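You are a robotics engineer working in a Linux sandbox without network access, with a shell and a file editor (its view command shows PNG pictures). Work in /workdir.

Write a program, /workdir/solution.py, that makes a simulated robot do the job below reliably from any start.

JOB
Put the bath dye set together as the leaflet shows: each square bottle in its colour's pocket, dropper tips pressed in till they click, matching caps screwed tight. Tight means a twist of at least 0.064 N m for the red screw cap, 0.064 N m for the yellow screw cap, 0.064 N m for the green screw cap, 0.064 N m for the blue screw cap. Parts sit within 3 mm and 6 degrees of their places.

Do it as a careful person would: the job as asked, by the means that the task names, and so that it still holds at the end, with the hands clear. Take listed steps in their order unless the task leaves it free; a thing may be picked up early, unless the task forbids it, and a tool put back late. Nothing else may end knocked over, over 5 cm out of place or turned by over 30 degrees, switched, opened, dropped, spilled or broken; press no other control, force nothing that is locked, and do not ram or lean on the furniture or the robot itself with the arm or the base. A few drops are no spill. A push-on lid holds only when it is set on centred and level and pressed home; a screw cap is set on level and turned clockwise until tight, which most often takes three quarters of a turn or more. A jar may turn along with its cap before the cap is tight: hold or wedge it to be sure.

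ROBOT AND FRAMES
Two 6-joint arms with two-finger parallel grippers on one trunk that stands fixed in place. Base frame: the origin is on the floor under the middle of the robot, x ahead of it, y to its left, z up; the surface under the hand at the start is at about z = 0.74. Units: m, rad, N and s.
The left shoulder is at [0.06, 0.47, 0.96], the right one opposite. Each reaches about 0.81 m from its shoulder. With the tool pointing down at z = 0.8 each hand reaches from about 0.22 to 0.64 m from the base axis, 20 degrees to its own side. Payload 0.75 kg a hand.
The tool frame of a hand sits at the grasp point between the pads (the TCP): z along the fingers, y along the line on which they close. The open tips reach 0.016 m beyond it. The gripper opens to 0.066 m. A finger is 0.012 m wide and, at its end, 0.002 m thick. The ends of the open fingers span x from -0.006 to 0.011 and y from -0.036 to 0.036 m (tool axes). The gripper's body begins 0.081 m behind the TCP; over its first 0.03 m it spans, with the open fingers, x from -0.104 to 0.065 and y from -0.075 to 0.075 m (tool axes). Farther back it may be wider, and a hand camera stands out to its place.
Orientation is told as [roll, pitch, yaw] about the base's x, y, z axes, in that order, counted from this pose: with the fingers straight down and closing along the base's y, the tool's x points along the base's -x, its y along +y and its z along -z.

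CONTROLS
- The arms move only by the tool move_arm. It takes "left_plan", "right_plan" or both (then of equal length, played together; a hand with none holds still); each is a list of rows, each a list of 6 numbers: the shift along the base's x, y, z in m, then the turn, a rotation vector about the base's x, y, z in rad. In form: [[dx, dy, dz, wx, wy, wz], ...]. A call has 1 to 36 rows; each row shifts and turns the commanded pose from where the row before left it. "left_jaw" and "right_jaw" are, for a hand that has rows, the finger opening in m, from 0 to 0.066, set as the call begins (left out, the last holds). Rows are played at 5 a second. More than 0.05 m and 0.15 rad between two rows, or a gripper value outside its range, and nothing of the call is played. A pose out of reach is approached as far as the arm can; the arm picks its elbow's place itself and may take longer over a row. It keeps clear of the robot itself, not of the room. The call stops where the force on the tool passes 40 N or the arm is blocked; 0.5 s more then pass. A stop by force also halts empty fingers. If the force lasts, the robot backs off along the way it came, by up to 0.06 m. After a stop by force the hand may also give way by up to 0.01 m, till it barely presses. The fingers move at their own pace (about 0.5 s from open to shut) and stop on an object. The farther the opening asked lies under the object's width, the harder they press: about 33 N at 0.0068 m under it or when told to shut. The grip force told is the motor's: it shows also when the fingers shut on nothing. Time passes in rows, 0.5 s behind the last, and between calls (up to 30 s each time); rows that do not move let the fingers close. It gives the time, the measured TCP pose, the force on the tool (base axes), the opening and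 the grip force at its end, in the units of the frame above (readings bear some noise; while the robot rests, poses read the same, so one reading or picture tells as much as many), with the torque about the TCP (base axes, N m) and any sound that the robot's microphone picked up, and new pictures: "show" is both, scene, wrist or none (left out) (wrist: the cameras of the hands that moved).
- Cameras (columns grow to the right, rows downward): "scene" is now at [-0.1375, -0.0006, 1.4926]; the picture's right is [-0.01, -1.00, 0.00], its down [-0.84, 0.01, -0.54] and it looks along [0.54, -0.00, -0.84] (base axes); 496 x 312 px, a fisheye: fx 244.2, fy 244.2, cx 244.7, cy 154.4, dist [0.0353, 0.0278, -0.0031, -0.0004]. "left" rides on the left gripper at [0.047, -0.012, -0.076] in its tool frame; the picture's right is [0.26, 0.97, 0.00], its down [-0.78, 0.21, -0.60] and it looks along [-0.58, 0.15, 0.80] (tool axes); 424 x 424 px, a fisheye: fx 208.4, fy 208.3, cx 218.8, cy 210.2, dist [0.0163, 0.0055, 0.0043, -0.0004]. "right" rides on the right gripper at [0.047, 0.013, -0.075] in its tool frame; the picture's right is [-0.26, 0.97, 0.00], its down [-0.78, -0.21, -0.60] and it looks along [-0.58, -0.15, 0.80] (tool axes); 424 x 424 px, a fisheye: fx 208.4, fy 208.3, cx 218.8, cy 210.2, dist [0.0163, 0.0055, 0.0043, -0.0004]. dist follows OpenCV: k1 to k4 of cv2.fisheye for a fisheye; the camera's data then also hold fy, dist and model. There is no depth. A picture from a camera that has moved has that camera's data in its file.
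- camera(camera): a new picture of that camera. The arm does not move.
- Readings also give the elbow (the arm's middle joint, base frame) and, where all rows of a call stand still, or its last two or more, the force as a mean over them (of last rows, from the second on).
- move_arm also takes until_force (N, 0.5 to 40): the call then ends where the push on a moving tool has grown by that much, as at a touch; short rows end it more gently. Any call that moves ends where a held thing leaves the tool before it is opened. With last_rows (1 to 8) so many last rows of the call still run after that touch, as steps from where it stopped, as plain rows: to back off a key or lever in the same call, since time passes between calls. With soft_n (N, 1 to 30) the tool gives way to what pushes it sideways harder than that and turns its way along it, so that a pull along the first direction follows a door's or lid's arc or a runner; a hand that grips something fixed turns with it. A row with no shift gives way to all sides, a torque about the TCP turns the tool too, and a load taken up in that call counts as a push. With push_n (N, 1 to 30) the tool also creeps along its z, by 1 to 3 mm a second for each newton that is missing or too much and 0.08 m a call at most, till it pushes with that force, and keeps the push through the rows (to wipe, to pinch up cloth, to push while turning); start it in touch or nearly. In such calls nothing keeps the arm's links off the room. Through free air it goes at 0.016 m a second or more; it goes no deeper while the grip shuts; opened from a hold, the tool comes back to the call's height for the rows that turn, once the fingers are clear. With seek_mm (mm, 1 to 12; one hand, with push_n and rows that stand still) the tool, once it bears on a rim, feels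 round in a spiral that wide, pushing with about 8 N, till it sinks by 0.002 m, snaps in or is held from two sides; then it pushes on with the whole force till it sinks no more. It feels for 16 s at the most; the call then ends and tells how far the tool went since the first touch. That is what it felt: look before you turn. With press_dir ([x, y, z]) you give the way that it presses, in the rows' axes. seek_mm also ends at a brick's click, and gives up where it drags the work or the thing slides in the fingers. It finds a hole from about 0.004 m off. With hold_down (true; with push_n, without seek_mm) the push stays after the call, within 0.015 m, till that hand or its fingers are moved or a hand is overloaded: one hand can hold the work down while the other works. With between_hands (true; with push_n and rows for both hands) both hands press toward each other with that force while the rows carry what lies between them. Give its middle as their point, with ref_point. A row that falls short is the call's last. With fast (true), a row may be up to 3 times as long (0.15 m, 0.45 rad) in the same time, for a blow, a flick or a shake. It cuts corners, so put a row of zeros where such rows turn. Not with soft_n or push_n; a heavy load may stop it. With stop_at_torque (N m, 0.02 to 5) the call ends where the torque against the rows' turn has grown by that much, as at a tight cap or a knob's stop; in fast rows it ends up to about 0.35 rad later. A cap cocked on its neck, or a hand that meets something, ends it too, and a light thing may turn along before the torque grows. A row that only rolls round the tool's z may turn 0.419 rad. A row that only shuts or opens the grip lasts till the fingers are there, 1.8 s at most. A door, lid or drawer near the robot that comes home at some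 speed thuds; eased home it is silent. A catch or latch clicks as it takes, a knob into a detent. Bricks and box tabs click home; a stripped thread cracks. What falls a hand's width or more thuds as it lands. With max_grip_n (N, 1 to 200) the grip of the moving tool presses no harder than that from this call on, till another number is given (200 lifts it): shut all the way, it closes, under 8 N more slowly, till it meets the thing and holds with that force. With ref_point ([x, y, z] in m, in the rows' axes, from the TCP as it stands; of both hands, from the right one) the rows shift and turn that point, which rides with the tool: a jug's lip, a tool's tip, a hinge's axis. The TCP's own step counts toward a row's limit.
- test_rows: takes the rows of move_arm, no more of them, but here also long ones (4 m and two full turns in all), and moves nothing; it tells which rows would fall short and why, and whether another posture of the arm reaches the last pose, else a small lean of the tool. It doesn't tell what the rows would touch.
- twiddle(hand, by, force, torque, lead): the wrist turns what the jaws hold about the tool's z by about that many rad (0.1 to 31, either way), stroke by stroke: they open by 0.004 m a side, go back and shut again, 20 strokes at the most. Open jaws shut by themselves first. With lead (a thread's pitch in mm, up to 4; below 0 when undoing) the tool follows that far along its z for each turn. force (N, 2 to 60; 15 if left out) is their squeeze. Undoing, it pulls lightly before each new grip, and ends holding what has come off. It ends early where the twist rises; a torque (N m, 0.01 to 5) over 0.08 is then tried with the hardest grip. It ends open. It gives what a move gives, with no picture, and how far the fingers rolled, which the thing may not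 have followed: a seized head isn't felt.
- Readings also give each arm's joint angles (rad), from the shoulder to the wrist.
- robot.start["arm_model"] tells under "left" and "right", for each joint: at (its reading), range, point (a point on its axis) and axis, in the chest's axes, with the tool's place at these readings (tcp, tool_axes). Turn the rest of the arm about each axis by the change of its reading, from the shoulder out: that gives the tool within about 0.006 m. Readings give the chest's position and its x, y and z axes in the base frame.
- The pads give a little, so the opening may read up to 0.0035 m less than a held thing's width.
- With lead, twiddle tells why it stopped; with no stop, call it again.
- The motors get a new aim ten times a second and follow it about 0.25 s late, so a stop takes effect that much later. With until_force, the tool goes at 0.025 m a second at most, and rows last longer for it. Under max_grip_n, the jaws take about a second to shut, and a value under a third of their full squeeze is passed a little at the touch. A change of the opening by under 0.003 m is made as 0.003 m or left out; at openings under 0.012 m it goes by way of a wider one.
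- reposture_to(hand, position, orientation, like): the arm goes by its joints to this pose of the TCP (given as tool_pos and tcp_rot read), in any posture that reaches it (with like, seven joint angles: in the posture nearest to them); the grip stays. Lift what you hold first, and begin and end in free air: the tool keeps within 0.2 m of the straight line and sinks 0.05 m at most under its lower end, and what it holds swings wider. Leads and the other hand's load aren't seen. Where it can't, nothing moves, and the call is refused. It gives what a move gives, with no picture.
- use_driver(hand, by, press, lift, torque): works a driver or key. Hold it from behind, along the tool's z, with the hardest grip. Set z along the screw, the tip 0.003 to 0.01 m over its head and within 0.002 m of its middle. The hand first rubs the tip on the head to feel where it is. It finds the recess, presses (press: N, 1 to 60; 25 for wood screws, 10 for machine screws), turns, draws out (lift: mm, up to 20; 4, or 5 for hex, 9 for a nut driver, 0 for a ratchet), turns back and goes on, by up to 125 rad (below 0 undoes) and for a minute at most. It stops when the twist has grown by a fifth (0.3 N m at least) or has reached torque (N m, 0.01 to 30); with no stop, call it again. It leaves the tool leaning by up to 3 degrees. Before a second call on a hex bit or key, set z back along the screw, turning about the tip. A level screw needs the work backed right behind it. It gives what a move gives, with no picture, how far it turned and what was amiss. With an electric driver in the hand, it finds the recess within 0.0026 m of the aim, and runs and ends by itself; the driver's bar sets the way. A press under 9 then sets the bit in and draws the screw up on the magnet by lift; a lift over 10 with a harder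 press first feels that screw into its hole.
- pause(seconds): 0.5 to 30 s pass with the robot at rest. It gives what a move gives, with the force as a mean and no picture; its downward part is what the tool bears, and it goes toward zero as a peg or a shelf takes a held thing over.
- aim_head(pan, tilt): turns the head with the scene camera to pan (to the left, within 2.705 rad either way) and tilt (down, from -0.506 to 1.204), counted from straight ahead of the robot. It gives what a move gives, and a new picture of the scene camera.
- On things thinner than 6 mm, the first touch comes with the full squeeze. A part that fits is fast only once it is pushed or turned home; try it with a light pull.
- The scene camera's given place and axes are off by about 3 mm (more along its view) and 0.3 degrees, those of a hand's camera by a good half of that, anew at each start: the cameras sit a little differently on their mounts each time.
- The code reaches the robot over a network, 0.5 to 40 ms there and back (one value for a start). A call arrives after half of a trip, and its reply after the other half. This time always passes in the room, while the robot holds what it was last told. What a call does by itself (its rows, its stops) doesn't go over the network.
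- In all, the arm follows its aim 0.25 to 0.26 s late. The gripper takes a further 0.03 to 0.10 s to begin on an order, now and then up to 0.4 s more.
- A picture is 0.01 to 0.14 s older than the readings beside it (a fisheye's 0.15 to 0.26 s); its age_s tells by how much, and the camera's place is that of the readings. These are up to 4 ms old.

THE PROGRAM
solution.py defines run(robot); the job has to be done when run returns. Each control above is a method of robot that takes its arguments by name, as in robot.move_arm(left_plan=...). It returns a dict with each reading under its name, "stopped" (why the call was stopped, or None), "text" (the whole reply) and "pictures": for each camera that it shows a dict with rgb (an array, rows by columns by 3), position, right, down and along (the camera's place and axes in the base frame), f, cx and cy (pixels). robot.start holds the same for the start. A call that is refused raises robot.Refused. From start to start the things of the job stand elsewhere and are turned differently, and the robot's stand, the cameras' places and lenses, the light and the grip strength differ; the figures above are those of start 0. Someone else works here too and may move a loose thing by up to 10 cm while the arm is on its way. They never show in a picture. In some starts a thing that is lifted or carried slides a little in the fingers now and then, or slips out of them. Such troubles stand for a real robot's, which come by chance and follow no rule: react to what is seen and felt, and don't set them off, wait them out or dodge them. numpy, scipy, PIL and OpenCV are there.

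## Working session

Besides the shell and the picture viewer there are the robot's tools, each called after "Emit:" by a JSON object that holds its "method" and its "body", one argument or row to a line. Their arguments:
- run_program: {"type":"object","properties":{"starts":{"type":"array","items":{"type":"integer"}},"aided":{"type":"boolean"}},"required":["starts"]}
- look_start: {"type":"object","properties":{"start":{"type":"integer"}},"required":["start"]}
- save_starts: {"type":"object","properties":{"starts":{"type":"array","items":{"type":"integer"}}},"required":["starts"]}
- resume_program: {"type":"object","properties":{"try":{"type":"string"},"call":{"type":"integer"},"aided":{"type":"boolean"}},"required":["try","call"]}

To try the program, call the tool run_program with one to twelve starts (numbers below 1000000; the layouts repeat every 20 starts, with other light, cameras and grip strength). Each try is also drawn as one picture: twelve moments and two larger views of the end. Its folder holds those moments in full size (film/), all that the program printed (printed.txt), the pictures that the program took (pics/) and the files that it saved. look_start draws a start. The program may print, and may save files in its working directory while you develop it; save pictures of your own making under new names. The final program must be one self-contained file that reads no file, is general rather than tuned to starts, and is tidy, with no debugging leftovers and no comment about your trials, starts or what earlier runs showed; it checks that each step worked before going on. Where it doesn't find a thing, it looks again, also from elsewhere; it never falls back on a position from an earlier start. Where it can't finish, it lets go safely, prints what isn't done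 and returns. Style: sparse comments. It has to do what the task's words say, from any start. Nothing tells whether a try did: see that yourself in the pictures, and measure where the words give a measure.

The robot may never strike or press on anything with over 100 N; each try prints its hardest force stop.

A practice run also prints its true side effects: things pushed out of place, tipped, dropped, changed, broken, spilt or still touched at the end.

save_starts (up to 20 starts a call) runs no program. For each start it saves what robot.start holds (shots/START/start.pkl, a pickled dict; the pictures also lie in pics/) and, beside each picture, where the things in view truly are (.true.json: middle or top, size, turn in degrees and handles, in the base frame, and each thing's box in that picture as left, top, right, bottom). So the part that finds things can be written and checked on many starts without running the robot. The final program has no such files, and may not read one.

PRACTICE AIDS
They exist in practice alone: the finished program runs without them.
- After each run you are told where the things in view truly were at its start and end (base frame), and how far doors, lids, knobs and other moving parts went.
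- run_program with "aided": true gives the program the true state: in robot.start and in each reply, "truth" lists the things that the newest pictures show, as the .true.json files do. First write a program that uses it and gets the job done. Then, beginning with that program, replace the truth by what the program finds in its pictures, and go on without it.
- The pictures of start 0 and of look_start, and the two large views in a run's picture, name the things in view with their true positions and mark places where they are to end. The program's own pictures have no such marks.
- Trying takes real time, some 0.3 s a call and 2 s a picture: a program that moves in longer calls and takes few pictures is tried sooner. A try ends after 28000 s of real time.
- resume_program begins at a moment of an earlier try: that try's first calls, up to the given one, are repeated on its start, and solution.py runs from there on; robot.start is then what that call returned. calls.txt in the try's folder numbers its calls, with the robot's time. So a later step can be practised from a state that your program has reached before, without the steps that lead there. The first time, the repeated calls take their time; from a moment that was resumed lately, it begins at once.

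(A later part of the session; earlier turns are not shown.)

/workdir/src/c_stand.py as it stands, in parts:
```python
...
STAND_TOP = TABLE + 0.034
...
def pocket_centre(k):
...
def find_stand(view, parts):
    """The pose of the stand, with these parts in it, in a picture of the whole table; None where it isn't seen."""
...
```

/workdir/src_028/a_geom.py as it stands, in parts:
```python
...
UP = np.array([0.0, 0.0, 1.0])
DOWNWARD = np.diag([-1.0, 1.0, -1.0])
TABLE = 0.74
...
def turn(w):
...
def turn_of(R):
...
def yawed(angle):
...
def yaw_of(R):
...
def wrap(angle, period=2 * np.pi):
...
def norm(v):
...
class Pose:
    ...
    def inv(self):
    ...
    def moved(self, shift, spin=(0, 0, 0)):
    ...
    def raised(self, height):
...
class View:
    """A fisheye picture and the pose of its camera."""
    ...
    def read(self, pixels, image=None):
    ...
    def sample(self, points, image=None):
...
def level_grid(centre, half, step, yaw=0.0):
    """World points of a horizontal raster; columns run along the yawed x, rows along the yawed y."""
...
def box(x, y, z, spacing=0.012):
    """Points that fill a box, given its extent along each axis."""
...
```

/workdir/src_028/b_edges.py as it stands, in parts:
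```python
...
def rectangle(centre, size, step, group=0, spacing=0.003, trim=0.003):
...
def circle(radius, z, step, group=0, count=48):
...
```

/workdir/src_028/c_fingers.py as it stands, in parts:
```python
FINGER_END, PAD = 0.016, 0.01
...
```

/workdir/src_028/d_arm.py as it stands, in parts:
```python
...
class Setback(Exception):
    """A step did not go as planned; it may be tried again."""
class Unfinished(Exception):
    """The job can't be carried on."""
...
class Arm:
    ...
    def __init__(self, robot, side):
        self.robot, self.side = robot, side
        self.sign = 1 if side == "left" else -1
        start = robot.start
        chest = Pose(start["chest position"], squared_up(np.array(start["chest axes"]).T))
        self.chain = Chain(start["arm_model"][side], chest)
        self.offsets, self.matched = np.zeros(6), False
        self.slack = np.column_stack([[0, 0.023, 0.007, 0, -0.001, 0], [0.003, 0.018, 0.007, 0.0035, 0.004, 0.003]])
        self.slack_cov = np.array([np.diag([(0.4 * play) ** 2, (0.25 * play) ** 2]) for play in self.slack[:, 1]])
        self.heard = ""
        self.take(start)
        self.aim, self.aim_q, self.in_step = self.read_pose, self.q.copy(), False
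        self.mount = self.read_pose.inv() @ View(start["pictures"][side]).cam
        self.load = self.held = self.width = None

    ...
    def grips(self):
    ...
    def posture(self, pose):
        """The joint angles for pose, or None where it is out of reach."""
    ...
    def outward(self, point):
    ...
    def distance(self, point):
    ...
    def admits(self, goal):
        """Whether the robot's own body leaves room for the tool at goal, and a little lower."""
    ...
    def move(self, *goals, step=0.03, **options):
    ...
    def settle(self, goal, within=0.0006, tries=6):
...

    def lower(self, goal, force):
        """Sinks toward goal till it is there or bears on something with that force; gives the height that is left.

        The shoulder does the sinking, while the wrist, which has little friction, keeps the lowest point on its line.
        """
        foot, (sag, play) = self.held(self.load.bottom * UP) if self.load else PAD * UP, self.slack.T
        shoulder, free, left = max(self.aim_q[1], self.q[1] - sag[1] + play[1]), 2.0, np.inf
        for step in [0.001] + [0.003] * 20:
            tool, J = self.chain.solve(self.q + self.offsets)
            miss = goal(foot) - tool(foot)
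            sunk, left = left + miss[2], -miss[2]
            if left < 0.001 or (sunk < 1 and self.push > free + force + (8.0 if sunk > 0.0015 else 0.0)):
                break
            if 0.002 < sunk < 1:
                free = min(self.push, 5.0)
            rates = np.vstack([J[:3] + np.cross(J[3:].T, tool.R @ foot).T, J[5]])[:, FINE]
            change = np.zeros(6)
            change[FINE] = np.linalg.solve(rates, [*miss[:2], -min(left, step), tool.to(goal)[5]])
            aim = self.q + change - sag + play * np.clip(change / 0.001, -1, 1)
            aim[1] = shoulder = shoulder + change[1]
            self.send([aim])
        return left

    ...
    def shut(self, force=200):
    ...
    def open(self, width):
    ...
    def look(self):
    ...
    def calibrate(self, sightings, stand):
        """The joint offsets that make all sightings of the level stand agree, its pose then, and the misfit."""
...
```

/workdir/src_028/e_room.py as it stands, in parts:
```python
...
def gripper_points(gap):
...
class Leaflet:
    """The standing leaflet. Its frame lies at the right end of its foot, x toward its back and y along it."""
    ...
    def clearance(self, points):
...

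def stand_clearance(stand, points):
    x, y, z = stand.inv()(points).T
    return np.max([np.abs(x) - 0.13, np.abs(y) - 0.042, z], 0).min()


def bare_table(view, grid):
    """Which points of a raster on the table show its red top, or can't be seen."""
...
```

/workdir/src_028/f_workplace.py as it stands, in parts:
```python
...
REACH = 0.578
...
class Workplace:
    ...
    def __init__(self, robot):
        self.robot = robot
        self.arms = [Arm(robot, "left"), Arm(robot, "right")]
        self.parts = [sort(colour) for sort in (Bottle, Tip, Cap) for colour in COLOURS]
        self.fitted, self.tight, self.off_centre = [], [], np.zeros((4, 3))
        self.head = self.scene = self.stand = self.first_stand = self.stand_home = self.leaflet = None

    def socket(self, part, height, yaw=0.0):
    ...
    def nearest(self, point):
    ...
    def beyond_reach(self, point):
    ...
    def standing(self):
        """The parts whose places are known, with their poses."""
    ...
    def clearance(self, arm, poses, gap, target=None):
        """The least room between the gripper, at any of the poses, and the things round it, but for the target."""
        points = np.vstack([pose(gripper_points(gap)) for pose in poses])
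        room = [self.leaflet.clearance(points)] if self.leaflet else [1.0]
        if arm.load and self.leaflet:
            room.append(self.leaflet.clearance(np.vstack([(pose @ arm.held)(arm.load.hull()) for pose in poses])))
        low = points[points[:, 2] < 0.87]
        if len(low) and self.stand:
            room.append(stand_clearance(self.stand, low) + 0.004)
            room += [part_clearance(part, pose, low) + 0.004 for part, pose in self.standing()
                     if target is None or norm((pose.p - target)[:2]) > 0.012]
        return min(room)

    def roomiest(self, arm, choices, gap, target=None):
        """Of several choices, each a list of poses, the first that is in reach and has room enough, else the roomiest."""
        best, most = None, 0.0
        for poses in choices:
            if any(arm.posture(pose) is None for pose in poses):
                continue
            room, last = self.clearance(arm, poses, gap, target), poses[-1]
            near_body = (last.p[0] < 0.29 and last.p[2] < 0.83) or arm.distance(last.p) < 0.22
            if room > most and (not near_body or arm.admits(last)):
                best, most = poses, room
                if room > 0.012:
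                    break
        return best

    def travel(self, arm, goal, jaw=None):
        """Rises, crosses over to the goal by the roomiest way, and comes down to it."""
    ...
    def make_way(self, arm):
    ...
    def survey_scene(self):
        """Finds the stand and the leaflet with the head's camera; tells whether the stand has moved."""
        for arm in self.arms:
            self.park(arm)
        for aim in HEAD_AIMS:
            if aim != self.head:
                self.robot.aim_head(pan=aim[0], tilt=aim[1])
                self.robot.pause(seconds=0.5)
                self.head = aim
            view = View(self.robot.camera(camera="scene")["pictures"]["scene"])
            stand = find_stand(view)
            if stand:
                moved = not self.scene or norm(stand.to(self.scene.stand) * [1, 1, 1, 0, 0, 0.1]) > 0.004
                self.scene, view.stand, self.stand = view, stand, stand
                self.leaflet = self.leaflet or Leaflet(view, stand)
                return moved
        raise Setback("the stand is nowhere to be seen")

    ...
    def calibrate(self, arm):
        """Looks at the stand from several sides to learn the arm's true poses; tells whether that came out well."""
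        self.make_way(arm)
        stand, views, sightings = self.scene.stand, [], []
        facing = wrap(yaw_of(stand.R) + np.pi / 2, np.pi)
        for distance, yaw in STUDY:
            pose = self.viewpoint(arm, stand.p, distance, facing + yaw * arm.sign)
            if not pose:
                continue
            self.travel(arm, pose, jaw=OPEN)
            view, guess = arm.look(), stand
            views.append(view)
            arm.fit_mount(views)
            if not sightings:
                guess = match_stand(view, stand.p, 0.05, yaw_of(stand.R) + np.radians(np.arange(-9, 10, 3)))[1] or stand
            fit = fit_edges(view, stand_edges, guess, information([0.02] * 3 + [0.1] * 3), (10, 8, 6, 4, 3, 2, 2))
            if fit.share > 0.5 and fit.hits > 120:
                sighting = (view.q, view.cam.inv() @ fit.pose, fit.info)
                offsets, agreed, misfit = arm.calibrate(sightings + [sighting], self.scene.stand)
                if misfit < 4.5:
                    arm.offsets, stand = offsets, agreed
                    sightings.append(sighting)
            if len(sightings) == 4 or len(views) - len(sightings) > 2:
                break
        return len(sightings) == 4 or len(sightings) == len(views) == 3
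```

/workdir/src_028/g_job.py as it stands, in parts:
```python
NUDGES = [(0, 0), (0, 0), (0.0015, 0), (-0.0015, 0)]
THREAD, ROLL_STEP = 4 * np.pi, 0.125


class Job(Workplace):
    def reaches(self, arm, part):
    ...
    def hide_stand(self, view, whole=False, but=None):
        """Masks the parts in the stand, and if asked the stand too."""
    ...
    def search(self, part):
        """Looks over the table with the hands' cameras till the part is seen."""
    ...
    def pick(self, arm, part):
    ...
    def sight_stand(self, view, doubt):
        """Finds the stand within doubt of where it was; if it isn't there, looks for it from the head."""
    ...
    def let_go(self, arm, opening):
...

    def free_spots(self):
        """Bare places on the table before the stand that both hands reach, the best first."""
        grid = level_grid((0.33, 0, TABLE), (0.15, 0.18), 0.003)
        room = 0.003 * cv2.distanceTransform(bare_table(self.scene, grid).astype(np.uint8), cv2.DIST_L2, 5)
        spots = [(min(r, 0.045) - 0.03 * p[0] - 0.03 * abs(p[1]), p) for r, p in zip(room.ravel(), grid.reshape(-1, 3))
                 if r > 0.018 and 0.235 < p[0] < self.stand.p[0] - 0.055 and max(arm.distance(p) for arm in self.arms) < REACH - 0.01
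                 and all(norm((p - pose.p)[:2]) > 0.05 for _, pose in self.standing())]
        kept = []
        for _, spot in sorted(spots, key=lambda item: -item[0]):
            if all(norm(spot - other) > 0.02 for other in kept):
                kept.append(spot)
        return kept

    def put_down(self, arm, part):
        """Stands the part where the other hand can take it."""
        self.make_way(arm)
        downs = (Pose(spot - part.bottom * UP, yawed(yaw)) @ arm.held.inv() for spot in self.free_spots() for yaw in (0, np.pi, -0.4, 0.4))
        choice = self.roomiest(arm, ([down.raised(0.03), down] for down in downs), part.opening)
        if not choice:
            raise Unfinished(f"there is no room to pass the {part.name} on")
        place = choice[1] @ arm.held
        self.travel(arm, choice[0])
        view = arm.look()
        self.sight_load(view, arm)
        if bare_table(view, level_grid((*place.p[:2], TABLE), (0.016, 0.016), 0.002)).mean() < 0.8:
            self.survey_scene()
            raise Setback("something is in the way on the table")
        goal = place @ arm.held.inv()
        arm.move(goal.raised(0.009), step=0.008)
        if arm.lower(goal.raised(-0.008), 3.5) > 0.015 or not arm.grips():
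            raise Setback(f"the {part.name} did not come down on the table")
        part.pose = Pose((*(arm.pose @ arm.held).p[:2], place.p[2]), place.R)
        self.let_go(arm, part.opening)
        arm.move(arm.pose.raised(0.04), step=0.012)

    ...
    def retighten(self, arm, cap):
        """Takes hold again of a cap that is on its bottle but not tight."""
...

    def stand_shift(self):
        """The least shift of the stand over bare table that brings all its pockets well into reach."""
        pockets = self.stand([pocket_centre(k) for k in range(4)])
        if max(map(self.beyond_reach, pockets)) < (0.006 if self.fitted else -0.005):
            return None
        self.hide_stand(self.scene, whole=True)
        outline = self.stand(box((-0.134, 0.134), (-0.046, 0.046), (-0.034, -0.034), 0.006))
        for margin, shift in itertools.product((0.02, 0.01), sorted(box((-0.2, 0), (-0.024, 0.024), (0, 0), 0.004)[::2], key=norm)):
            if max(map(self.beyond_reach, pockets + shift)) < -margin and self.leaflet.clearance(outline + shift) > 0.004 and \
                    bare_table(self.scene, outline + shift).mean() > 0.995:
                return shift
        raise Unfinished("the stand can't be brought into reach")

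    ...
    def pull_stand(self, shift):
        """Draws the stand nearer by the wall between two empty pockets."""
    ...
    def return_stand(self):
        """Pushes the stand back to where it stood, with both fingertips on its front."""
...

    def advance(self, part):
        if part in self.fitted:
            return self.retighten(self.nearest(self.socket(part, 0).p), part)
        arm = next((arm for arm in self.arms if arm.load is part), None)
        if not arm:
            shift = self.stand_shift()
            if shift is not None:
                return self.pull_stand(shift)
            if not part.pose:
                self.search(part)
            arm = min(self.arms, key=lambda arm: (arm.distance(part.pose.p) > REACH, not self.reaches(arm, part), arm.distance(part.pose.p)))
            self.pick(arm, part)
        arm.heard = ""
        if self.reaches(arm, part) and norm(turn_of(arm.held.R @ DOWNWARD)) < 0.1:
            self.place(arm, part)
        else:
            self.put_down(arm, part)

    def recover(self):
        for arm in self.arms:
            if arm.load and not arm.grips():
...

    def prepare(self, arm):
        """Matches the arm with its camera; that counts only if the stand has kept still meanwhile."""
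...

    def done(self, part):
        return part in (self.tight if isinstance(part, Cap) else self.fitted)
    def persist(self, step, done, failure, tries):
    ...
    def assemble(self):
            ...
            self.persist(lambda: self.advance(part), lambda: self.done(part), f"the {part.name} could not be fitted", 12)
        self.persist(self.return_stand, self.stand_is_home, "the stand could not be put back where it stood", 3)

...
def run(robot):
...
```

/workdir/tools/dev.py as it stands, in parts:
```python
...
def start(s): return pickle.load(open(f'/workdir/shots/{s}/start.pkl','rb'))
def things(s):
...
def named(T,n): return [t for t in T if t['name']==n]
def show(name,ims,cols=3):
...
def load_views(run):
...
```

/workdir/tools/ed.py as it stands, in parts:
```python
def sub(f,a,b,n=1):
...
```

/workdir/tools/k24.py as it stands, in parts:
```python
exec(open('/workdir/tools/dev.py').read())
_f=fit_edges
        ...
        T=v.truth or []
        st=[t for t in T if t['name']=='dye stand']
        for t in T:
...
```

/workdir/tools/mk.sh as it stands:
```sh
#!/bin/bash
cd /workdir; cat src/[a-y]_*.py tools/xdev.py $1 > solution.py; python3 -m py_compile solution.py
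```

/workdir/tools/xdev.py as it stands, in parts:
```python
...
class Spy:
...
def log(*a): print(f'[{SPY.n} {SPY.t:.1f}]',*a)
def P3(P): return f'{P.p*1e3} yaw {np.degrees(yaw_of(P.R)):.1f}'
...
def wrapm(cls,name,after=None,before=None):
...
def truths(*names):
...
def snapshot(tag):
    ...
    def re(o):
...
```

```bash
cd /workdir && python3 - <<'E'
exec(open('tools/ed.py').read())
# ---- room
sub('e_room.py','''def stand_clearance(stand, points):
    x, y, z = stand.inv()(points).T
    return np.max([np.abs(x) - 0.13, np.abs(y) - 0.042, z], 0).min()
''','''def stand_clearance(stand, points):
    x, y, z = stand.inv()(points).T
    return np.max([np.abs(x) - 0.13, np.abs(y) - 0.042, z], 0)
''')
sub('f_workplace.py','room.append(stand_clearance(self.stand, low) + 0.004)','room.append(stand_clearance(self.stand, low).min() + 0.004)')
sub('f_workplace.py','''            room, last = self.clearance(arm, poses, gap, target), poses[-1]
            near_body = (last.p[0] < 0.29 and last.p[2] < 0.83) or arm.distance(last.p) < 0.22
            if room > most and (not near_body or arm.admits(last)):
''','''            room, last = self.clearance(arm, poses, gap, target), poses[-1]
            near_body = last.p[0] < 0.3 or arm.distance(last.p) < 0.22
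            if room > most and (not near_body or arm.admits(last)):
''')
sub('f_workplace.py','''        self.fitted, self.tight, self.off_centre = [], [], np.zeros((4, 3))
''','''        self.fitted, self.tight, self.off_centre, self.head_shift = [], [], np.zeros((4, 3)), np.zeros(3)
''')
sub('f_workplace.py','''            stand = find_stand(view)
''','''            view.cam = view.cam.moved(self.head_shift)
            stand = find_stand(view, self.fitted)
''')
sub('f_workplace.py','''        """Looks at the stand from several sides to learn the arm's true poses; tells whether that came out well."""''',
'''        """Looks at the stand from several sides to learn the arm's true poses; gives the stand's, if that came out well."""''')
sub('f_workplace.py','''        return len(sightings) == 4 or len(sightings) == len(views) == 3
''','''        return stand if len(sightings) == 4 or len(sightings) == len(views) == 3 else None

    def prepare(self, arm):
        """Matches the arm with its camera and with the head's; that counts only if the stand has kept still meanwhile."""
        if not self.scene:
            self.survey_scene()
            self.first_stand = self.stand
        stand = self.calibrate(arm)
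        if not self.survey_scene() and stand:
            shift = (stand.p - self.stand.p) * [0.65, 0.65, 0]
            self.head_shift += shift
            self.scene.cam, self.stand = self.scene.cam.moved(shift), self.stand.moved(shift)
            self.scene.stand, arm.matched = self.stand, True
''')
s=open('src/g_job.py').read()
i=s.index('    def prepare(self, arm):'); j=s.index('    def done(self, part):'); s=s[:i]+s[j:]
i=s.index('    def free_spots(self):'); j=s.index('    def put_down(self')
s=s[:i]+'''    def table_room(self):
        """A raster over the table, and how far each of its points is from the edge and from all things but the stand."""
        grid = level_grid((0.4, 0.05, TABLE), (0.21, 0.39), RASTER)
        self.hide_stand(self.scene, whole=True)
        bare = bare_table(self.scene, grid) & bare_table(self.scene, grid - TABLE_THICKNESS * UP)
        room = RASTER * (cv2.distanceTransform(bare.astype(np.uint8), cv2.DIST_L2, 5) - 0.5)
        for part, pose in self.standing():
            if part not in self.fitted:
                room = np.minimum(room, np.linalg.norm((grid - pose.p)[..., :2], axis=2) - part.radius - 0.012)
        return grid, room

    def shared_spots(self, grid, room):
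        """The raster's points that both hands reach, with the room there."""
        reach = np.max([np.linalg.norm((grid - arm.chain.shoulder)[..., :2], axis=2) for arm in self.arms], 0)
        keep = (reach < REACH - 0.003) & (room > 0.014)
        return grid[keep], room[keep]

    def free_spots(self):
        """Bare places on the table that both hands reach, the best first."""
        spots, room = self.shared_spots(*self.table_room())
        room = np.minimum(room, stand_clearance(self.stand, spots) - 0.006)
        merit = np.minimum(room, 0.04) - 0.03 * (spots[:, 0] + np.abs(spots[:, 1])) - (spots[:, 0] > self.stand.p[0])
        kept = []
        for i in np.argsort(-merit):
            if room[i] > 0.014 and all(norm(spots[i] - other) > 0.02 for other in kept):
                kept.append(spots[i])
        return kept

'''+s[j:]
i=s.index('    def stand_shift(self):'); j=s.index('    def advance(self, part):')
s=s[:i]+'''    def stand_way(self):
        """The shortest way for the stand, over bare table, to where its pockets are in reach and parts can be passed on."""
        grid, room = self.table_room()
        spots, _ = self.shared_spots(grid, np.where(room > 0.018, room, 0))
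        pockets = self.stand([pocket_centre(k) for k in range(4)])
        outline = self.stand(rectangle((0, 0, 0), (0.26, 0.084), 0, trim=0).point)

        def serves(shift, margin, gap):
            before = spots[spots[:, 0] < self.stand.p[0] + shift[0]]
            return max(map(self.beyond_reach, pockets + shift)) < -margin and \\
                (stand_clearance(self.stand.moved(shift), before) > gap).any()

        def passable(way):
            swept = np.vstack([outline + shift for a, b in zip([np.zeros(3)] + way, way) for shift in np.linspace(a, b, 12)])
            swept = swept[stand_clearance(self.stand, swept - UP) > 0.006]
            cols, rows = np.clip(np.round((swept - grid[0, 0])[:, :2] / RASTER).astype(int), 0, np.array(room.shape[::-1]) - 1).T
            return (room[rows, cols] > 0.006).all()

        if serves(np.zeros(3), *((-0.008, 0.02) if self.stand_home else (0.005, 0.022))):
            return []
        shifts = sorted(box((-0.21, max(0.0, 0.36 - self.stand.p[0])), (-0.1, 0.1), (0, 0), 0.004)[::2], key=norm)
        for (margin, gap), shift in itertools.product(((0.02, 0.034), (0.011, 0.028), (0.002, 0.024)), shifts):
            if serves(shift, margin, gap):
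                for way in ([shift * [0, 1, 0], shift], [shift * [1, 0, 0], shift]):
                    if passable(way):
                        return [self.stand.p + step for step in way]
        raise Unfinished("the stand can't be brought into reach")

    def at_stand(self, point, lean):
        """The tool square to the stand and leaning back toward the robot, with its fingertips at point."""
        facing = wrap(yaw_of(self.stand.R) + np.pi / 2, np.pi)
        return Pose(self.stand(point), yawed(facing) @ turn([0, -lean, 0]) @ DOWNWARD) @ Pose((-0.0034, 0, -FINGER_END))

    def stand_hold(self, way):
        """An arm, a place and a lean at which to take the stand: a wall between two empty pockets, or else a bottle in it."""
        full = {part.pocket for part in self.fitted}
        holds = [((pocket_centre(k) + pocket_centre(k + 1)) / 2 - 0.014 * UP, 0.0275, 0.055) for k in (1, 0, 2) if not full & {k, k + 1}]
        holds += [(pocket_centre(k) + 0.016 * UP, 0.034, 0.09) for k in (1, 2, 0, 3) if k in full]
        for (point, width, rise), lean, arm in itertools.product(holds, np.arange(0, 0.75, 0.1), self.arms):
            low = self.at_stand(point, lean)
            poses = [low, low.raised(rise)] + [low.moved((p - self.stand.p) * [1, 1, 0]).raised(z) for p in way for z in (0, rise)]
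            if all(arm.posture(pose.moved(0.006 * arm.outward(pose.p))) is not None for pose in poses):
                arm.width = width
                return arm, point, lean, rise
        raise Unfinished("the stand is out of reach")

    def slide_stand(self, way):
        """Slides the stand over the table through the given places."""
        arm, point, lean, rise = self.stand_hold(way)
        self.make_way(arm)
        self.travel(arm, self.at_stand(point, lean).raised(rise), jaw=0.047)
        self.sight_stand(arm.look(), 0.012)
        arm.move(self.at_stand(point, lean).raised(0.025), step=0.008)
        self.sight_stand(arm.look(), 0.004)
        arm.settle(self.at_stand(point, lean).raised(0.02), 0.001)
        arm.move(self.at_stand(point, lean), step=0.005)
        grip = arm.pose
        arm.shut()
        if not arm.grips():
            raise Setback("the fingers missed the stand")
        self.stand_way_back = self.stand_way_back or [self.stand.p] + way[:-1]
        for place in way:
            arm.drag(grip.moved((place - self.stand.p) * [1, 1, 0] + 0.001 * UP))
        self.stand = self.stand.moved((arm.pose.p - grip.p) * [1, 1, 0])
        self.let_go(arm, 0.045)
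        arm.move(arm.pose.raised(rise), step=0.01)
        self.survey_scene()

    def stand_is_home(self):
        return not self.stand_way_back or norm(self.stand.p - self.stand_way_back[0]) < 0.035

'''+s[j:]
s=s.replace('self.stand_home else','self.stand_way_back else')
s=s.replace('''            shift = self.stand_shift()
            if shift is not None:
                return self.pull_stand(shift)
''','''            way = self.stand_way()
            if way:
                return self.slide_stand(way)
''')
s=s.replace('''self.persist(self.return_stand, self.stand_is_home,''','''self.persist(lambda: self.slide_stand(self.stand_way_back[::-1]), self.stand_is_home,''')
s=s.replace('''THREAD, ROLL_STEP = 4 * np.pi, 0.125
''','''THREAD, ROLL_STEP = 4 * np.pi, 0.125
RASTER, TABLE_THICKNESS = 0.002, 0.04
''')
open('src/g_job.py','w').write(s)
sub('f_workplace.py','self.first_stand = self.stand_home = self.leaflet','self.first_stand = self.stand_way_back = self.leaflet')
sub('d_arm.py','''    def lower(self, goal, force):''','''    def drag(self, goal):
        """Goes to goal against a steady resistance, aiming beyond it by what the joints give way."""
        lead, slack = np.zeros(3), self.slack.copy()
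        for attempt in range(6):
            miss = (goal.p - self.pose.p) * [1, 1, 0]
            if norm(miss) < 0.002:
                return
            lead += 0.8 * miss * min(1.0, 0.008 / norm(miss)) * (attempt > 0)
            self.move(goal.moved(lead), step=0.005)
            self.slack = slack.copy()

    def lower(self, goal, force):''')
s=open('tools/xdev.py').read()
import re
s=re.sub(r"wrapm\(Job,'pull_stand'.*\n.*return_stand.*\n","""wrapm(Job,'slide_stand',before=lambda j,w:(j.stand_way_back and snapshot('return'),log('== slide',P3(j.stand),np.array(w)*1e3)),after=lambda j,r,w:log('   pulled',P3(j.stand),truths('stand','tray')))
wrapm(Arm,'drag',after=lambda a,r,g:log('   dragged',st(a,g)))
""",s)
open('tools/xdev.py','w').write(s)
E
grep -n "slide_stand" tools/xdev.py; cat > tools/k25.py <<'E'
exec(open('/workdir/tools/dev.py').read())
# stand_way on the saved starts
ims=[]
for s in map(int,sys.argv[1:]):
    class R: start=start(s)
    j=Job(R); run=glob.glob(f'runs/02[58]_start{s}')
    v=load_views(os.path.basename(run[-1]))[0][0] if run else View(R.start['pictures']['scene'])
    t=named(things(s),'dye stand')[0]
    st=find_stand(v,[])
    if not st: print(s,'no stand'); continue
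    d=(np.array(t['centre'])-st.p)*[1,1,0]; v.cam=v.cam.moved(d); st=st.moved(d)
    j.scene=v; v.stand=j.stand=st; j.leaflet=Leaflet(v,st)
    t0=time.time()
    try: way=j.stand_way()
    except Unfinished as e: way=[]; print(e)
    print(s,st.p[:2]*1e3,'way',[(w-st.p)[:2]*1e3 for w in way],'%.1fs'%(time.time()-t0),end=' ')
    if way:
        try: a,p,l,r=j.stand_hold(way); print(a.side,p*1e3,round(l,1),end=' ')
        except Unfinished as e: print(e,end=' ')
    grid,room=j.table_room()
    im=np.clip(v.sample(grid),0,255); im[room<0.003]*=0.55; im=np.ascontiguousarray(cv2.resize(im,None,fx=1.3,fy=1.3).astype(np.uint8))
    px=lambda P:np.round((P-grid[0,0])[...,:2]/RASTER*1.3).astype(np.int32)
    if way: j.stand=Pose(way[-1],st.R); v.free[:]=1; keepst=st
    cv2.polylines(im,[px(j.stand([(-.13,-.042,0),(.13,-.042,0),(.13,.042,0),(-.13,.042,0)]))],True,(0,255,0))
    spots,r=j.shared_spots(grid,room); j.table_room=lambda:(grid,room)
    f=j.free_spots(); print('excess %.1f'%(1e3*max(j.beyond_reach(j.stand(pocket_centre(k))) for k in range(4))),'spot',f and f[0][:2]*1e3)
    if f: cv2.circle(im,tuple(px(f[0]).tolist()),11,(0,255,255))
    im=np.ascontiguousarray(np.rot90(im)[:,::-1]); cv2.putText(im,str(s),(4,14),0,0.5,(255,255,0)); ims.append(im)
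show('f',ims,4)
E
python3 tools/k25.py $(seq 0 19)
```

```text
106:wrapm(Job,'slide_stand',before=lambda j,w:(j.stand_way_back and snapshot('return'),log('== slide',P3(j.stand),np.array(w)*1e3)),after=lambda j,r,w:log('   pulled',P3(j.stand),truths('stand','tray')))
0 [378. 127.] way [] 0.1s excess -32.5 spot [276.  16.]
1 [435. 130.] way [array([  0.  , -17.65]), array([-55.47, -17.65])] 0.3s left [  0.    7.5 -14. ] 0.0 excess -21.3 spot [278.   0.]
2 [337. -31.] way [] 0.1s excess -29.1 spot [262.   2.]
3 [397.  25.] way [array([ 0.  , -5.88]), array([-27.74,  -5.88])] 0.1s left [  0.    7.5 -14. ] 0.0 excess -20.0 spot [278.   0.]
4 [371. 123.] way [] 0.0s excess -39.0 spot [278.  50.]
5 [467.  19.] way [array([-71.32,   0.  ]), array([-71.32, -17.65])] 0.1s left [  0.    7.5 -14. ] 0.2 excess -20.4 spot [314.   0.]
6 [440.  71.] way [array([ 0.  , -5.88]), array([-43.58,  -5.88])] 0.1s left [  0.    7.5 -14. ] 0.0 excess -20.7 spot [314.   0.]
7 [331. -30.] way [] 0.0s excess -31.1 spot [262.  38.]
8 [329. 126.] way [] 0.1s excess -59.2 spot [264. -32.]
9 [334. 168.] way [] 0.0s excess -100.2 spot [264.   2.]
10 [322.  69.] way [] 0.0s excess -55.4 spot [254.   4.]
11 [332. 166.] way [] 0.0s excess -91.6 spot [264.   2.]
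12 [477.  76.] way [array([-83.21,   0.  ]), array([-83.21, -13.73])] 0.1s left [  0.    7.5 -14. ] 0.0 excess -20.1 spot [314.  14.]
13 [512.  23.] way [array([-91.13,   0.  ]), array([-91.13, -21.57])] 0.7s left [  0.    7.5 -14. ] 0.5 excess -3.7 spot [354.  -4.]
14 [435. 130.] way [array([0.  , 5.88]), array([-27.74,   5.88])] 0.1s left [  0.    7.5 -14. ] 0.0 excess -22.4 spot [276.   0.]
15 [435.  30.] way [array([-63.4,   0. ]), array([-63.4 , -13.73])] 0.1s left [  0.    7.5 -14. ] 0.0 excess -21.9 spot [280.   0.]
16 [467.  21.] way [array([  0.  , -17.65]), array([-71.32, -17.65])] 0.1s left [  0.    7.5 -14. ] 0.3 excess -20.3 spot [316.  42.]
17 [480.  26.] way [array([-79.25,   0.  ]), array([-79.25,  37.25])] 0.1s left [  0.    7.5 -14. ] 0.3 excess -20.1 spot [314.  18.]
18 [385. 130.] way [] 0.0s excess -32.0 spot [270.  18.]
19 [477.  78.] way [array([-83.21,   0.  ]), array([-83.21, -13.73])] 0.1s left [  0.    7.5 -14. ] 0.0 excess -21.5 spot [314.   4.]
```

View /workdir/view/f.png

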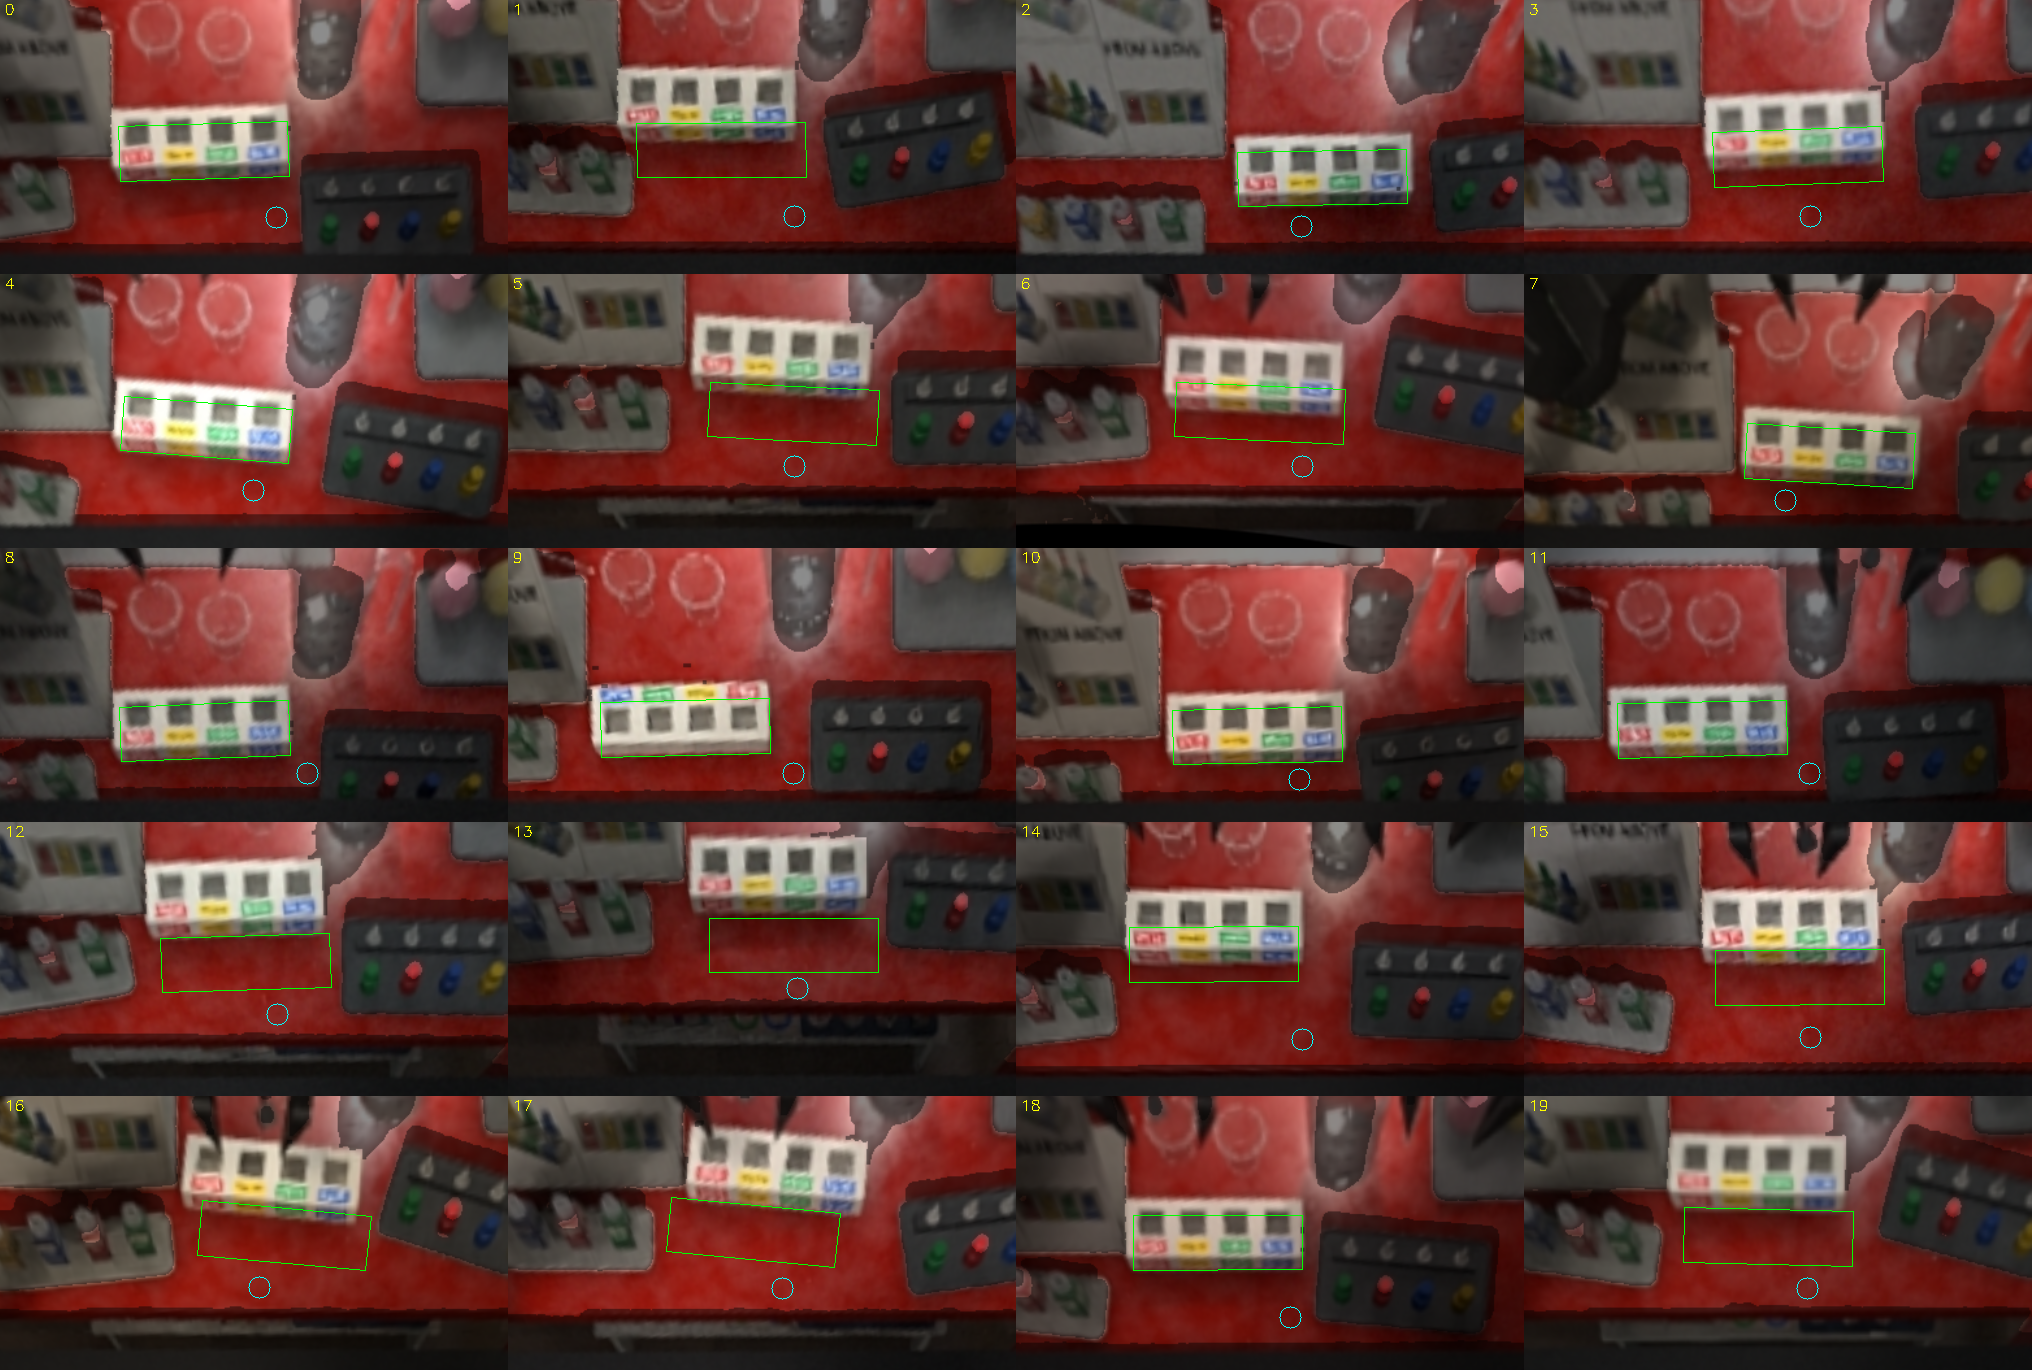

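```bash
cd /workdir && python3 - <<'E'
exec(open('tools/ed.py').read())
s=open('src/g_job.py').read()
i=s.index('    def table_room(self):'); j=s.index('    def put_down(self')
s=s[:i]+'''    def table_room(self):
        """A raster over the table, and how far each of its points is from the edge and from all things but the stand."""
        grid = level_grid((0.4, 0.05, TABLE), (0.21, 0.39), RASTER)
        self.hide_stand(self.scene, whole=True)
        bare = bare_table(self.scene, grid) & bare_table(self.scene, grid - TABLE_THICKNESS * UP)
        room = RASTER * (cv2.distanceTransform(bare.astype(np.uint8), cv2.DIST_L2, 5) - 0.5)
        for part, pose in self.standing():
            if part not in self.fitted:
                room = np.minimum(room, np.linalg.norm((grid - pose.p)[..., :2], axis=2) - part.radius - 0.012)
        return grid, room

    def shared_spots(self):
        """The bare places on the table that both hands reach, and the room at each."""
        grid, room = self.table_room()
        reach = np.max([np.linalg.norm((grid - arm.chain.shoulder)[..., :2], axis=2) for arm in self.arms], 0)
        keep = (reach < REACH - 0.003) & (room > 0.014)
        return grid[keep], room[keep]

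    def free_spots(self):
        """The places before the stand where a part can be passed on, the best first."""
        spots, room = self.shared_spots()
        room = np.minimum(room, stand_clearance(self.stand, spots) - 0.006)
        kept = []
        for i in np.argsort(0.03 * (spots[:, 0] + np.abs(spots[:, 1])) - np.minimum(room, 0.04)):
            if room[i] > 0.014 and spots[i, 0] < self.stand.p[0] and all(norm(spots[i] - other) > 0.02 for other in kept):
                kept.append(spots[i])
        return kept

'''+s[j:]
i=s.index('    def stand_way(self):'); j=s.index('    def recover(self):')
s=s[:i]+'''    def stand_way(self, shifts, leeway):
        """The places on the stand's way over bare table, for the first of the shifts that has one."""
        grid, room = self.table_room()
        outline = self.stand(rectangle((0, 0, TABLE - STAND_TOP), (0.26, 0.084), 0, trim=0).point)
        for shift, first in ((shift, first) for shift in shifts for first in ([0, 1, 0], [1, 0, 0])):
            swept = np.vstack([outline + step for step in (*np.linspace(0, shift * first, 12), *np.linspace(shift * first, shift, 12))])
            away = stand_clearance(self.stand, swept)
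            cols, rows = np.clip(np.round((swept - grid[0, 0])[:, :2] / RASTER).astype(int), 0, np.array(room.shape[::-1]) - 1).T
            if ((away < 0.006) | (room[rows, cols] > np.minimum(leeway, away / 2))).all():
                return [self.stand.p + shift * first, self.stand.p + shift]
        return None

    def at_stand(self, point, yaw, lean):
        """The tool with its fingertips at a point of the stand, turned from square to it and leaning."""
        facing = wrap(yaw_of(self.stand.R) + np.pi / 2, np.pi) + yaw
        return Pose(self.stand(point), yawed(facing) @ turn([0, -lean, 0]) @ DOWNWARD) @ Pose((-0.0034, 0, -FINGER_END))

    def stand_hold(self, way):
        """How to take the stand: by a wall between two empty pockets, or else by a bottle in it."""
        full = {part.pocket for part in self.fitted}
        holds = [((pocket_centre(k) + pocket_centre(k + 1)) / 2 - 0.014 * UP, 0.0, 0.0275) for k in (1, 0, 2) if not full & {k, k + 1}]
        holds += [(pocket_centre(k) + 0.016 * UP, yaw, 0.034) for k in (1, 2, 0, 3) if k in full for yaw in (-np.pi / 2, np.pi / 2)]
        free = [arm for arm in self.arms if not arm.load]
        for leans in ((0, 0.1, 0.2, 0.3, -0.1, -0.2, -0.3), (0.4, 0.5, 0.6, 0.7, -0.45, -0.6)):
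            for (point, yaw, width), lean, arm in itertools.product(holds, leans, free):
                low = self.at_stand(point * [1, 1, 0] + 0.016 * UP, yaw, lean)
                poses = [low.moved((p - self.stand.p) * [1, 1, 0] + 0.006 * arm.outward(p)) for p in (self.stand.p, *way)]
                poses = [pose.raised(0.075 if width > 0.03 else 0.03) for pose in poses] + poses
                if self.roomiest(arm, [poses], 0.047, self.stand(point), self.stand):
                    arm.width = width
                    return arm, (point, yaw, lean), poses[0].p[2] - self.at_stand(point, yaw, lean).p[2]
        raise Unfinished("the stand is out of reach")

    def slide_stand(self, way):
        """Slides the stand over the table through the given places."""
        arm, hold, rise = self.stand_hold(way)
        self.make_way(arm)
        self.travel(arm, self.at_stand(*hold).raised(rise), jaw=0.047)
        self.sight_stand(arm.look(), 0.012)
        arm.move(self.at_stand(*hold).raised(rise), self.at_stand(*hold).raised(0.025), step=0.008)
        self.sight_stand(arm.look(), 0.004)
        arm.settle(self.at_stand(*hold).raised(0.02), 0.001)
        arm.move(self.at_stand(*hold), step=0.005)
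        grip = arm.pose
        arm.shut()
        if not arm.grips():
            raise Setback("the fingers missed the stand")
        self.stand_home = self.stand_home or self.stand
        for place in way:
            arm.drag(grip.moved((place - self.stand.p) * [1, 1, 0] + 0.001 * UP))
        self.stand = self.stand.moved((arm.pose.p - grip.p) * [1, 1, 0])
        self.let_go(arm, 0.045)
        arm.move(arm.pose.raised(rise), step=0.01)
        self.survey_scene()

    def stand_excess(self, shift=0.0):
        """How far the stand's worst pocket would lie out of reach."""
        return max(self.beyond_reach(self.stand(pocket_centre(k)) + shift) for k in range(4))

    def fetch_stand(self):
        """Slides the stand to the nearest place where its pockets are in reach and parts can be passed on before it."""
        spots, room = self.shared_spots()
        spots = spots[room > 0.018]
        shifts = sorted(box((-0.21, max(0.0, 0.36 - self.stand.p[0])), (-0.1, 0.1), (0, 0), 0.004)[::2], key=lambda s: norm(s * [1, 1.5, 0]))

        def serves(shift, margin, gap):
            before = spots[spots[:, 0] < self.stand.p[0] + shift[0]]
            return self.stand_excess(shift) < -margin and (stand_clearance(self.stand.moved(shift), before) > gap).any()

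        for margin, gap, leeway in ((0.02, 0.034, 0.012), (0.011, 0.028, 0.008), (0.002, 0.024, 0.005)):
            way = self.stand_way((shift for shift in shifts if serves(shift, margin, gap)), leeway)
            if way:
                return self.slide_stand(way)
        raise Unfinished("the stand can't be brought into reach")

    def stand_is_home(self):
        return not self.stand_home or norm(self.stand.p - self.stand_home.p) < 0.04

    def return_stand(self):
        """Slides the stand back to where it stood."""
        self.survey_scene()
        offsets = sorted(box((-0.03, 0), (-0.016, 0.016), (0, 0), 0.005)[::2], key=norm)
        way = self.stand_way([(self.stand_home.p - self.stand.p) * [1, 1, 0] + offset for offset in offsets], 0.006)
        if not way:
            raise Setback("the stand's old place is not free")
        self.slide_stand(way)

    def advance(self, part):
        if self.stand_excess() > (0.008 if self.fitted or self.stand_home else -0.005):
            return self.fetch_stand()
        if part in self.fitted:
            return self.retighten(self.nearest(self.socket(part, 0).p), part)
        arm = next((arm for arm in self.arms if arm.load is part), None)
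        if not arm:
            if not part.pose:
                self.search(part)
            arm = min(self.arms, key=lambda arm: (arm.distance(part.pose.p) > REACH, not self.reaches(arm, part), arm.distance(part.pose.p)))
            self.pick(arm, part)
        arm.heard = ""
        if self.reaches(arm, part) and norm(turn_of(arm.held.R @ DOWNWARD)) < 0.1:
            return self.place(arm, part)
        if not self.free_spots():
            self.survey_scene()
        if not self.free_spots():
            return self.fetch_stand()
        self.put_down(arm, part)

'''+s[j:]
s=s.replace('lambda: self.slide_stand(self.stand_way_back[::-1]), self.stand_is_home','self.return_stand, self.stand_is_home')
s=s.replace('self.roomiest(arm, [poses], 0.047, self.stand(point), self.stand)','''all(arm.posture(pose) is not None for pose in poses) and self.leaflet.clearance(np.vstack([pose(gripper_points(0.047)) for pose in poses])) > 0.006''')
open('src/g_job.py','w').write(s)
sub('f_workplace.py','self.stand_way_back','self.stand_home')
sub('tools/xdev.py','j.stand_way_back and','j.stand_home and')
E
cat > tools/k25.py <<'E'
exec(open('/workdir/tools/dev.py').read())
ims=[]
for s in map(int,sys.argv[1:]):
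    class R: start=start(s)
    j=Job(R); run=glob.glob(f'runs/02[58]_start{s}')
    v=load_views(os.path.basename(run[-1]))[0][0] if run else View(R.start['pictures']['scene'])
    t=named(things(s),'dye stand')[0]
    st=find_stand(v,[])
    d=(np.array(t['centre'])-st.p)*[1,1,0]; v.cam=v.cam.moved(d); st=st.moved(d)
    j.scene=v; v.stand=j.stand=st; j.leaflet=Leaflet(v,st)
    if j.stand_excess()<=-0.005: continue
    t0=time.time(); W=[]; j.slide_stand=W.extend
    try: j.fetch_stand()
    except Unfinished as e: print(s,e); continue
    print(s,st.p[:2]*1e3,'way',*[(w-st.p)[:2]*1e3 for w in W],'%.1fs'%(time.time()-t0),end=' ')
    a,h,r=j.stand_hold(W); print(a.side,h[0]*1e3,h[1:],round(r,3),end=' ')
    j.stand=Pose(W[-1],st.R); print('excess %.1f'%(1e3*j.stand_excess()),end=' ')
    j.fitted=list(j.parts)
    try: a,h,r=j.stand_hold([W[0],st.p]); print('back',a.side,h[0]*1e3,np.round(h[1:],2),round(r,3))
    except Unfinished as e: print(e)
E
python3 tools/k25.py $(seq 0 19)
```

```text
1 [435. 130.] way [  0.   -21.57] [-43.58 -21.57] 3.0s left [  0.    7.5 -14. ] (0.0, 0) 0.06 excess -11.0 back left [-31.    7.5  16. ] [-1.57  0.  ] 0.075
3 [397.  25.] way [-23.77   0.  ] [-23.77  -9.8 ] 0.1s left [  0.    7.5 -14. ] (0.0, 0) 0.06 excess -21.0 back left [-31.    7.5  16. ] [-1.57  0.  ] 0.075
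5 [467.  19.] way [-71.32   0.  ] [-71.32 -17.65] 0.2s left [  0.    7.5 -14. ] (0.0, 0.2) 0.06 excess -20.4 back left [-31.    7.5  16. ] [-1.57  0.1 ] 0.075
6 [440.  71.] way [ 0.   -5.88] [-43.58  -5.88] 0.2s left [  0.    7.5 -14. ] (0.0, 0) 0.06 excess -20.7 back left [-31.    7.5  16. ] [-1.57  0.  ] 0.075
12 [477.  76.] way [-83.21   0.  ] [-83.21 -13.73] 0.1s left [  0.    7.5 -14. ] (0.0, 0) 0.06 excess -20.1 back left [-31.    7.5  16. ] [-1.57  0.  ] 0.075
13 [512.  23.] way [-91.13   0.  ] [-91.13 -21.57] 1.1s left [-62.    7.5 -14. ] (0.0, 0.1) 0.06 excess -3.7 back left [-31.    7.5  16. ] [-1.57  0.3 ] 0.075
14 [435. 130.] way [0.   5.88] [-27.74   5.88] 0.1s left [  0.    7.5 -14. ] (0.0, 0) 0.06 excess -22.4 back left [-31.    7.5  16. ] [-1.57  0.  ] 0.075
15 [435.  30.] way [-59.43   0.  ] [-59.43 -17.65] 0.2s left [  0.    7.5 -14. ] (0.0, 0) 0.06 excess -22.8 back left [-31.    7.5  16. ] [-1.57  0.  ] 0.075
16 [467.  21.] way [  0.   -17.65] [-71.32 -17.65] 0.2s left [  0.    7.5 -14. ] (0.0, 0.3) 0.06 excess -20.3 back left [-31.    7.5  16. ] [-1.57  0.2 ] 0.075
17 [480.  26.] way [-87.17   0.  ] [-87.17 -21.57] 0.2s left [  0.    7.5 -14. ] (0.0, 0.2) 0.06 excess -21.2 back left [-31.    7.5  16. ] [-1.57  0.2 ] 0.075
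19 [477.  78.] way [-83.21   0.  ] [-83.21 -13.73] 0.1s left [  0.    7.5 -14. ] (0.0, 0) 0.06 excess -21.5 back left [-31.    7.5  16. ] [-1.57  0.  ] 0.075
```

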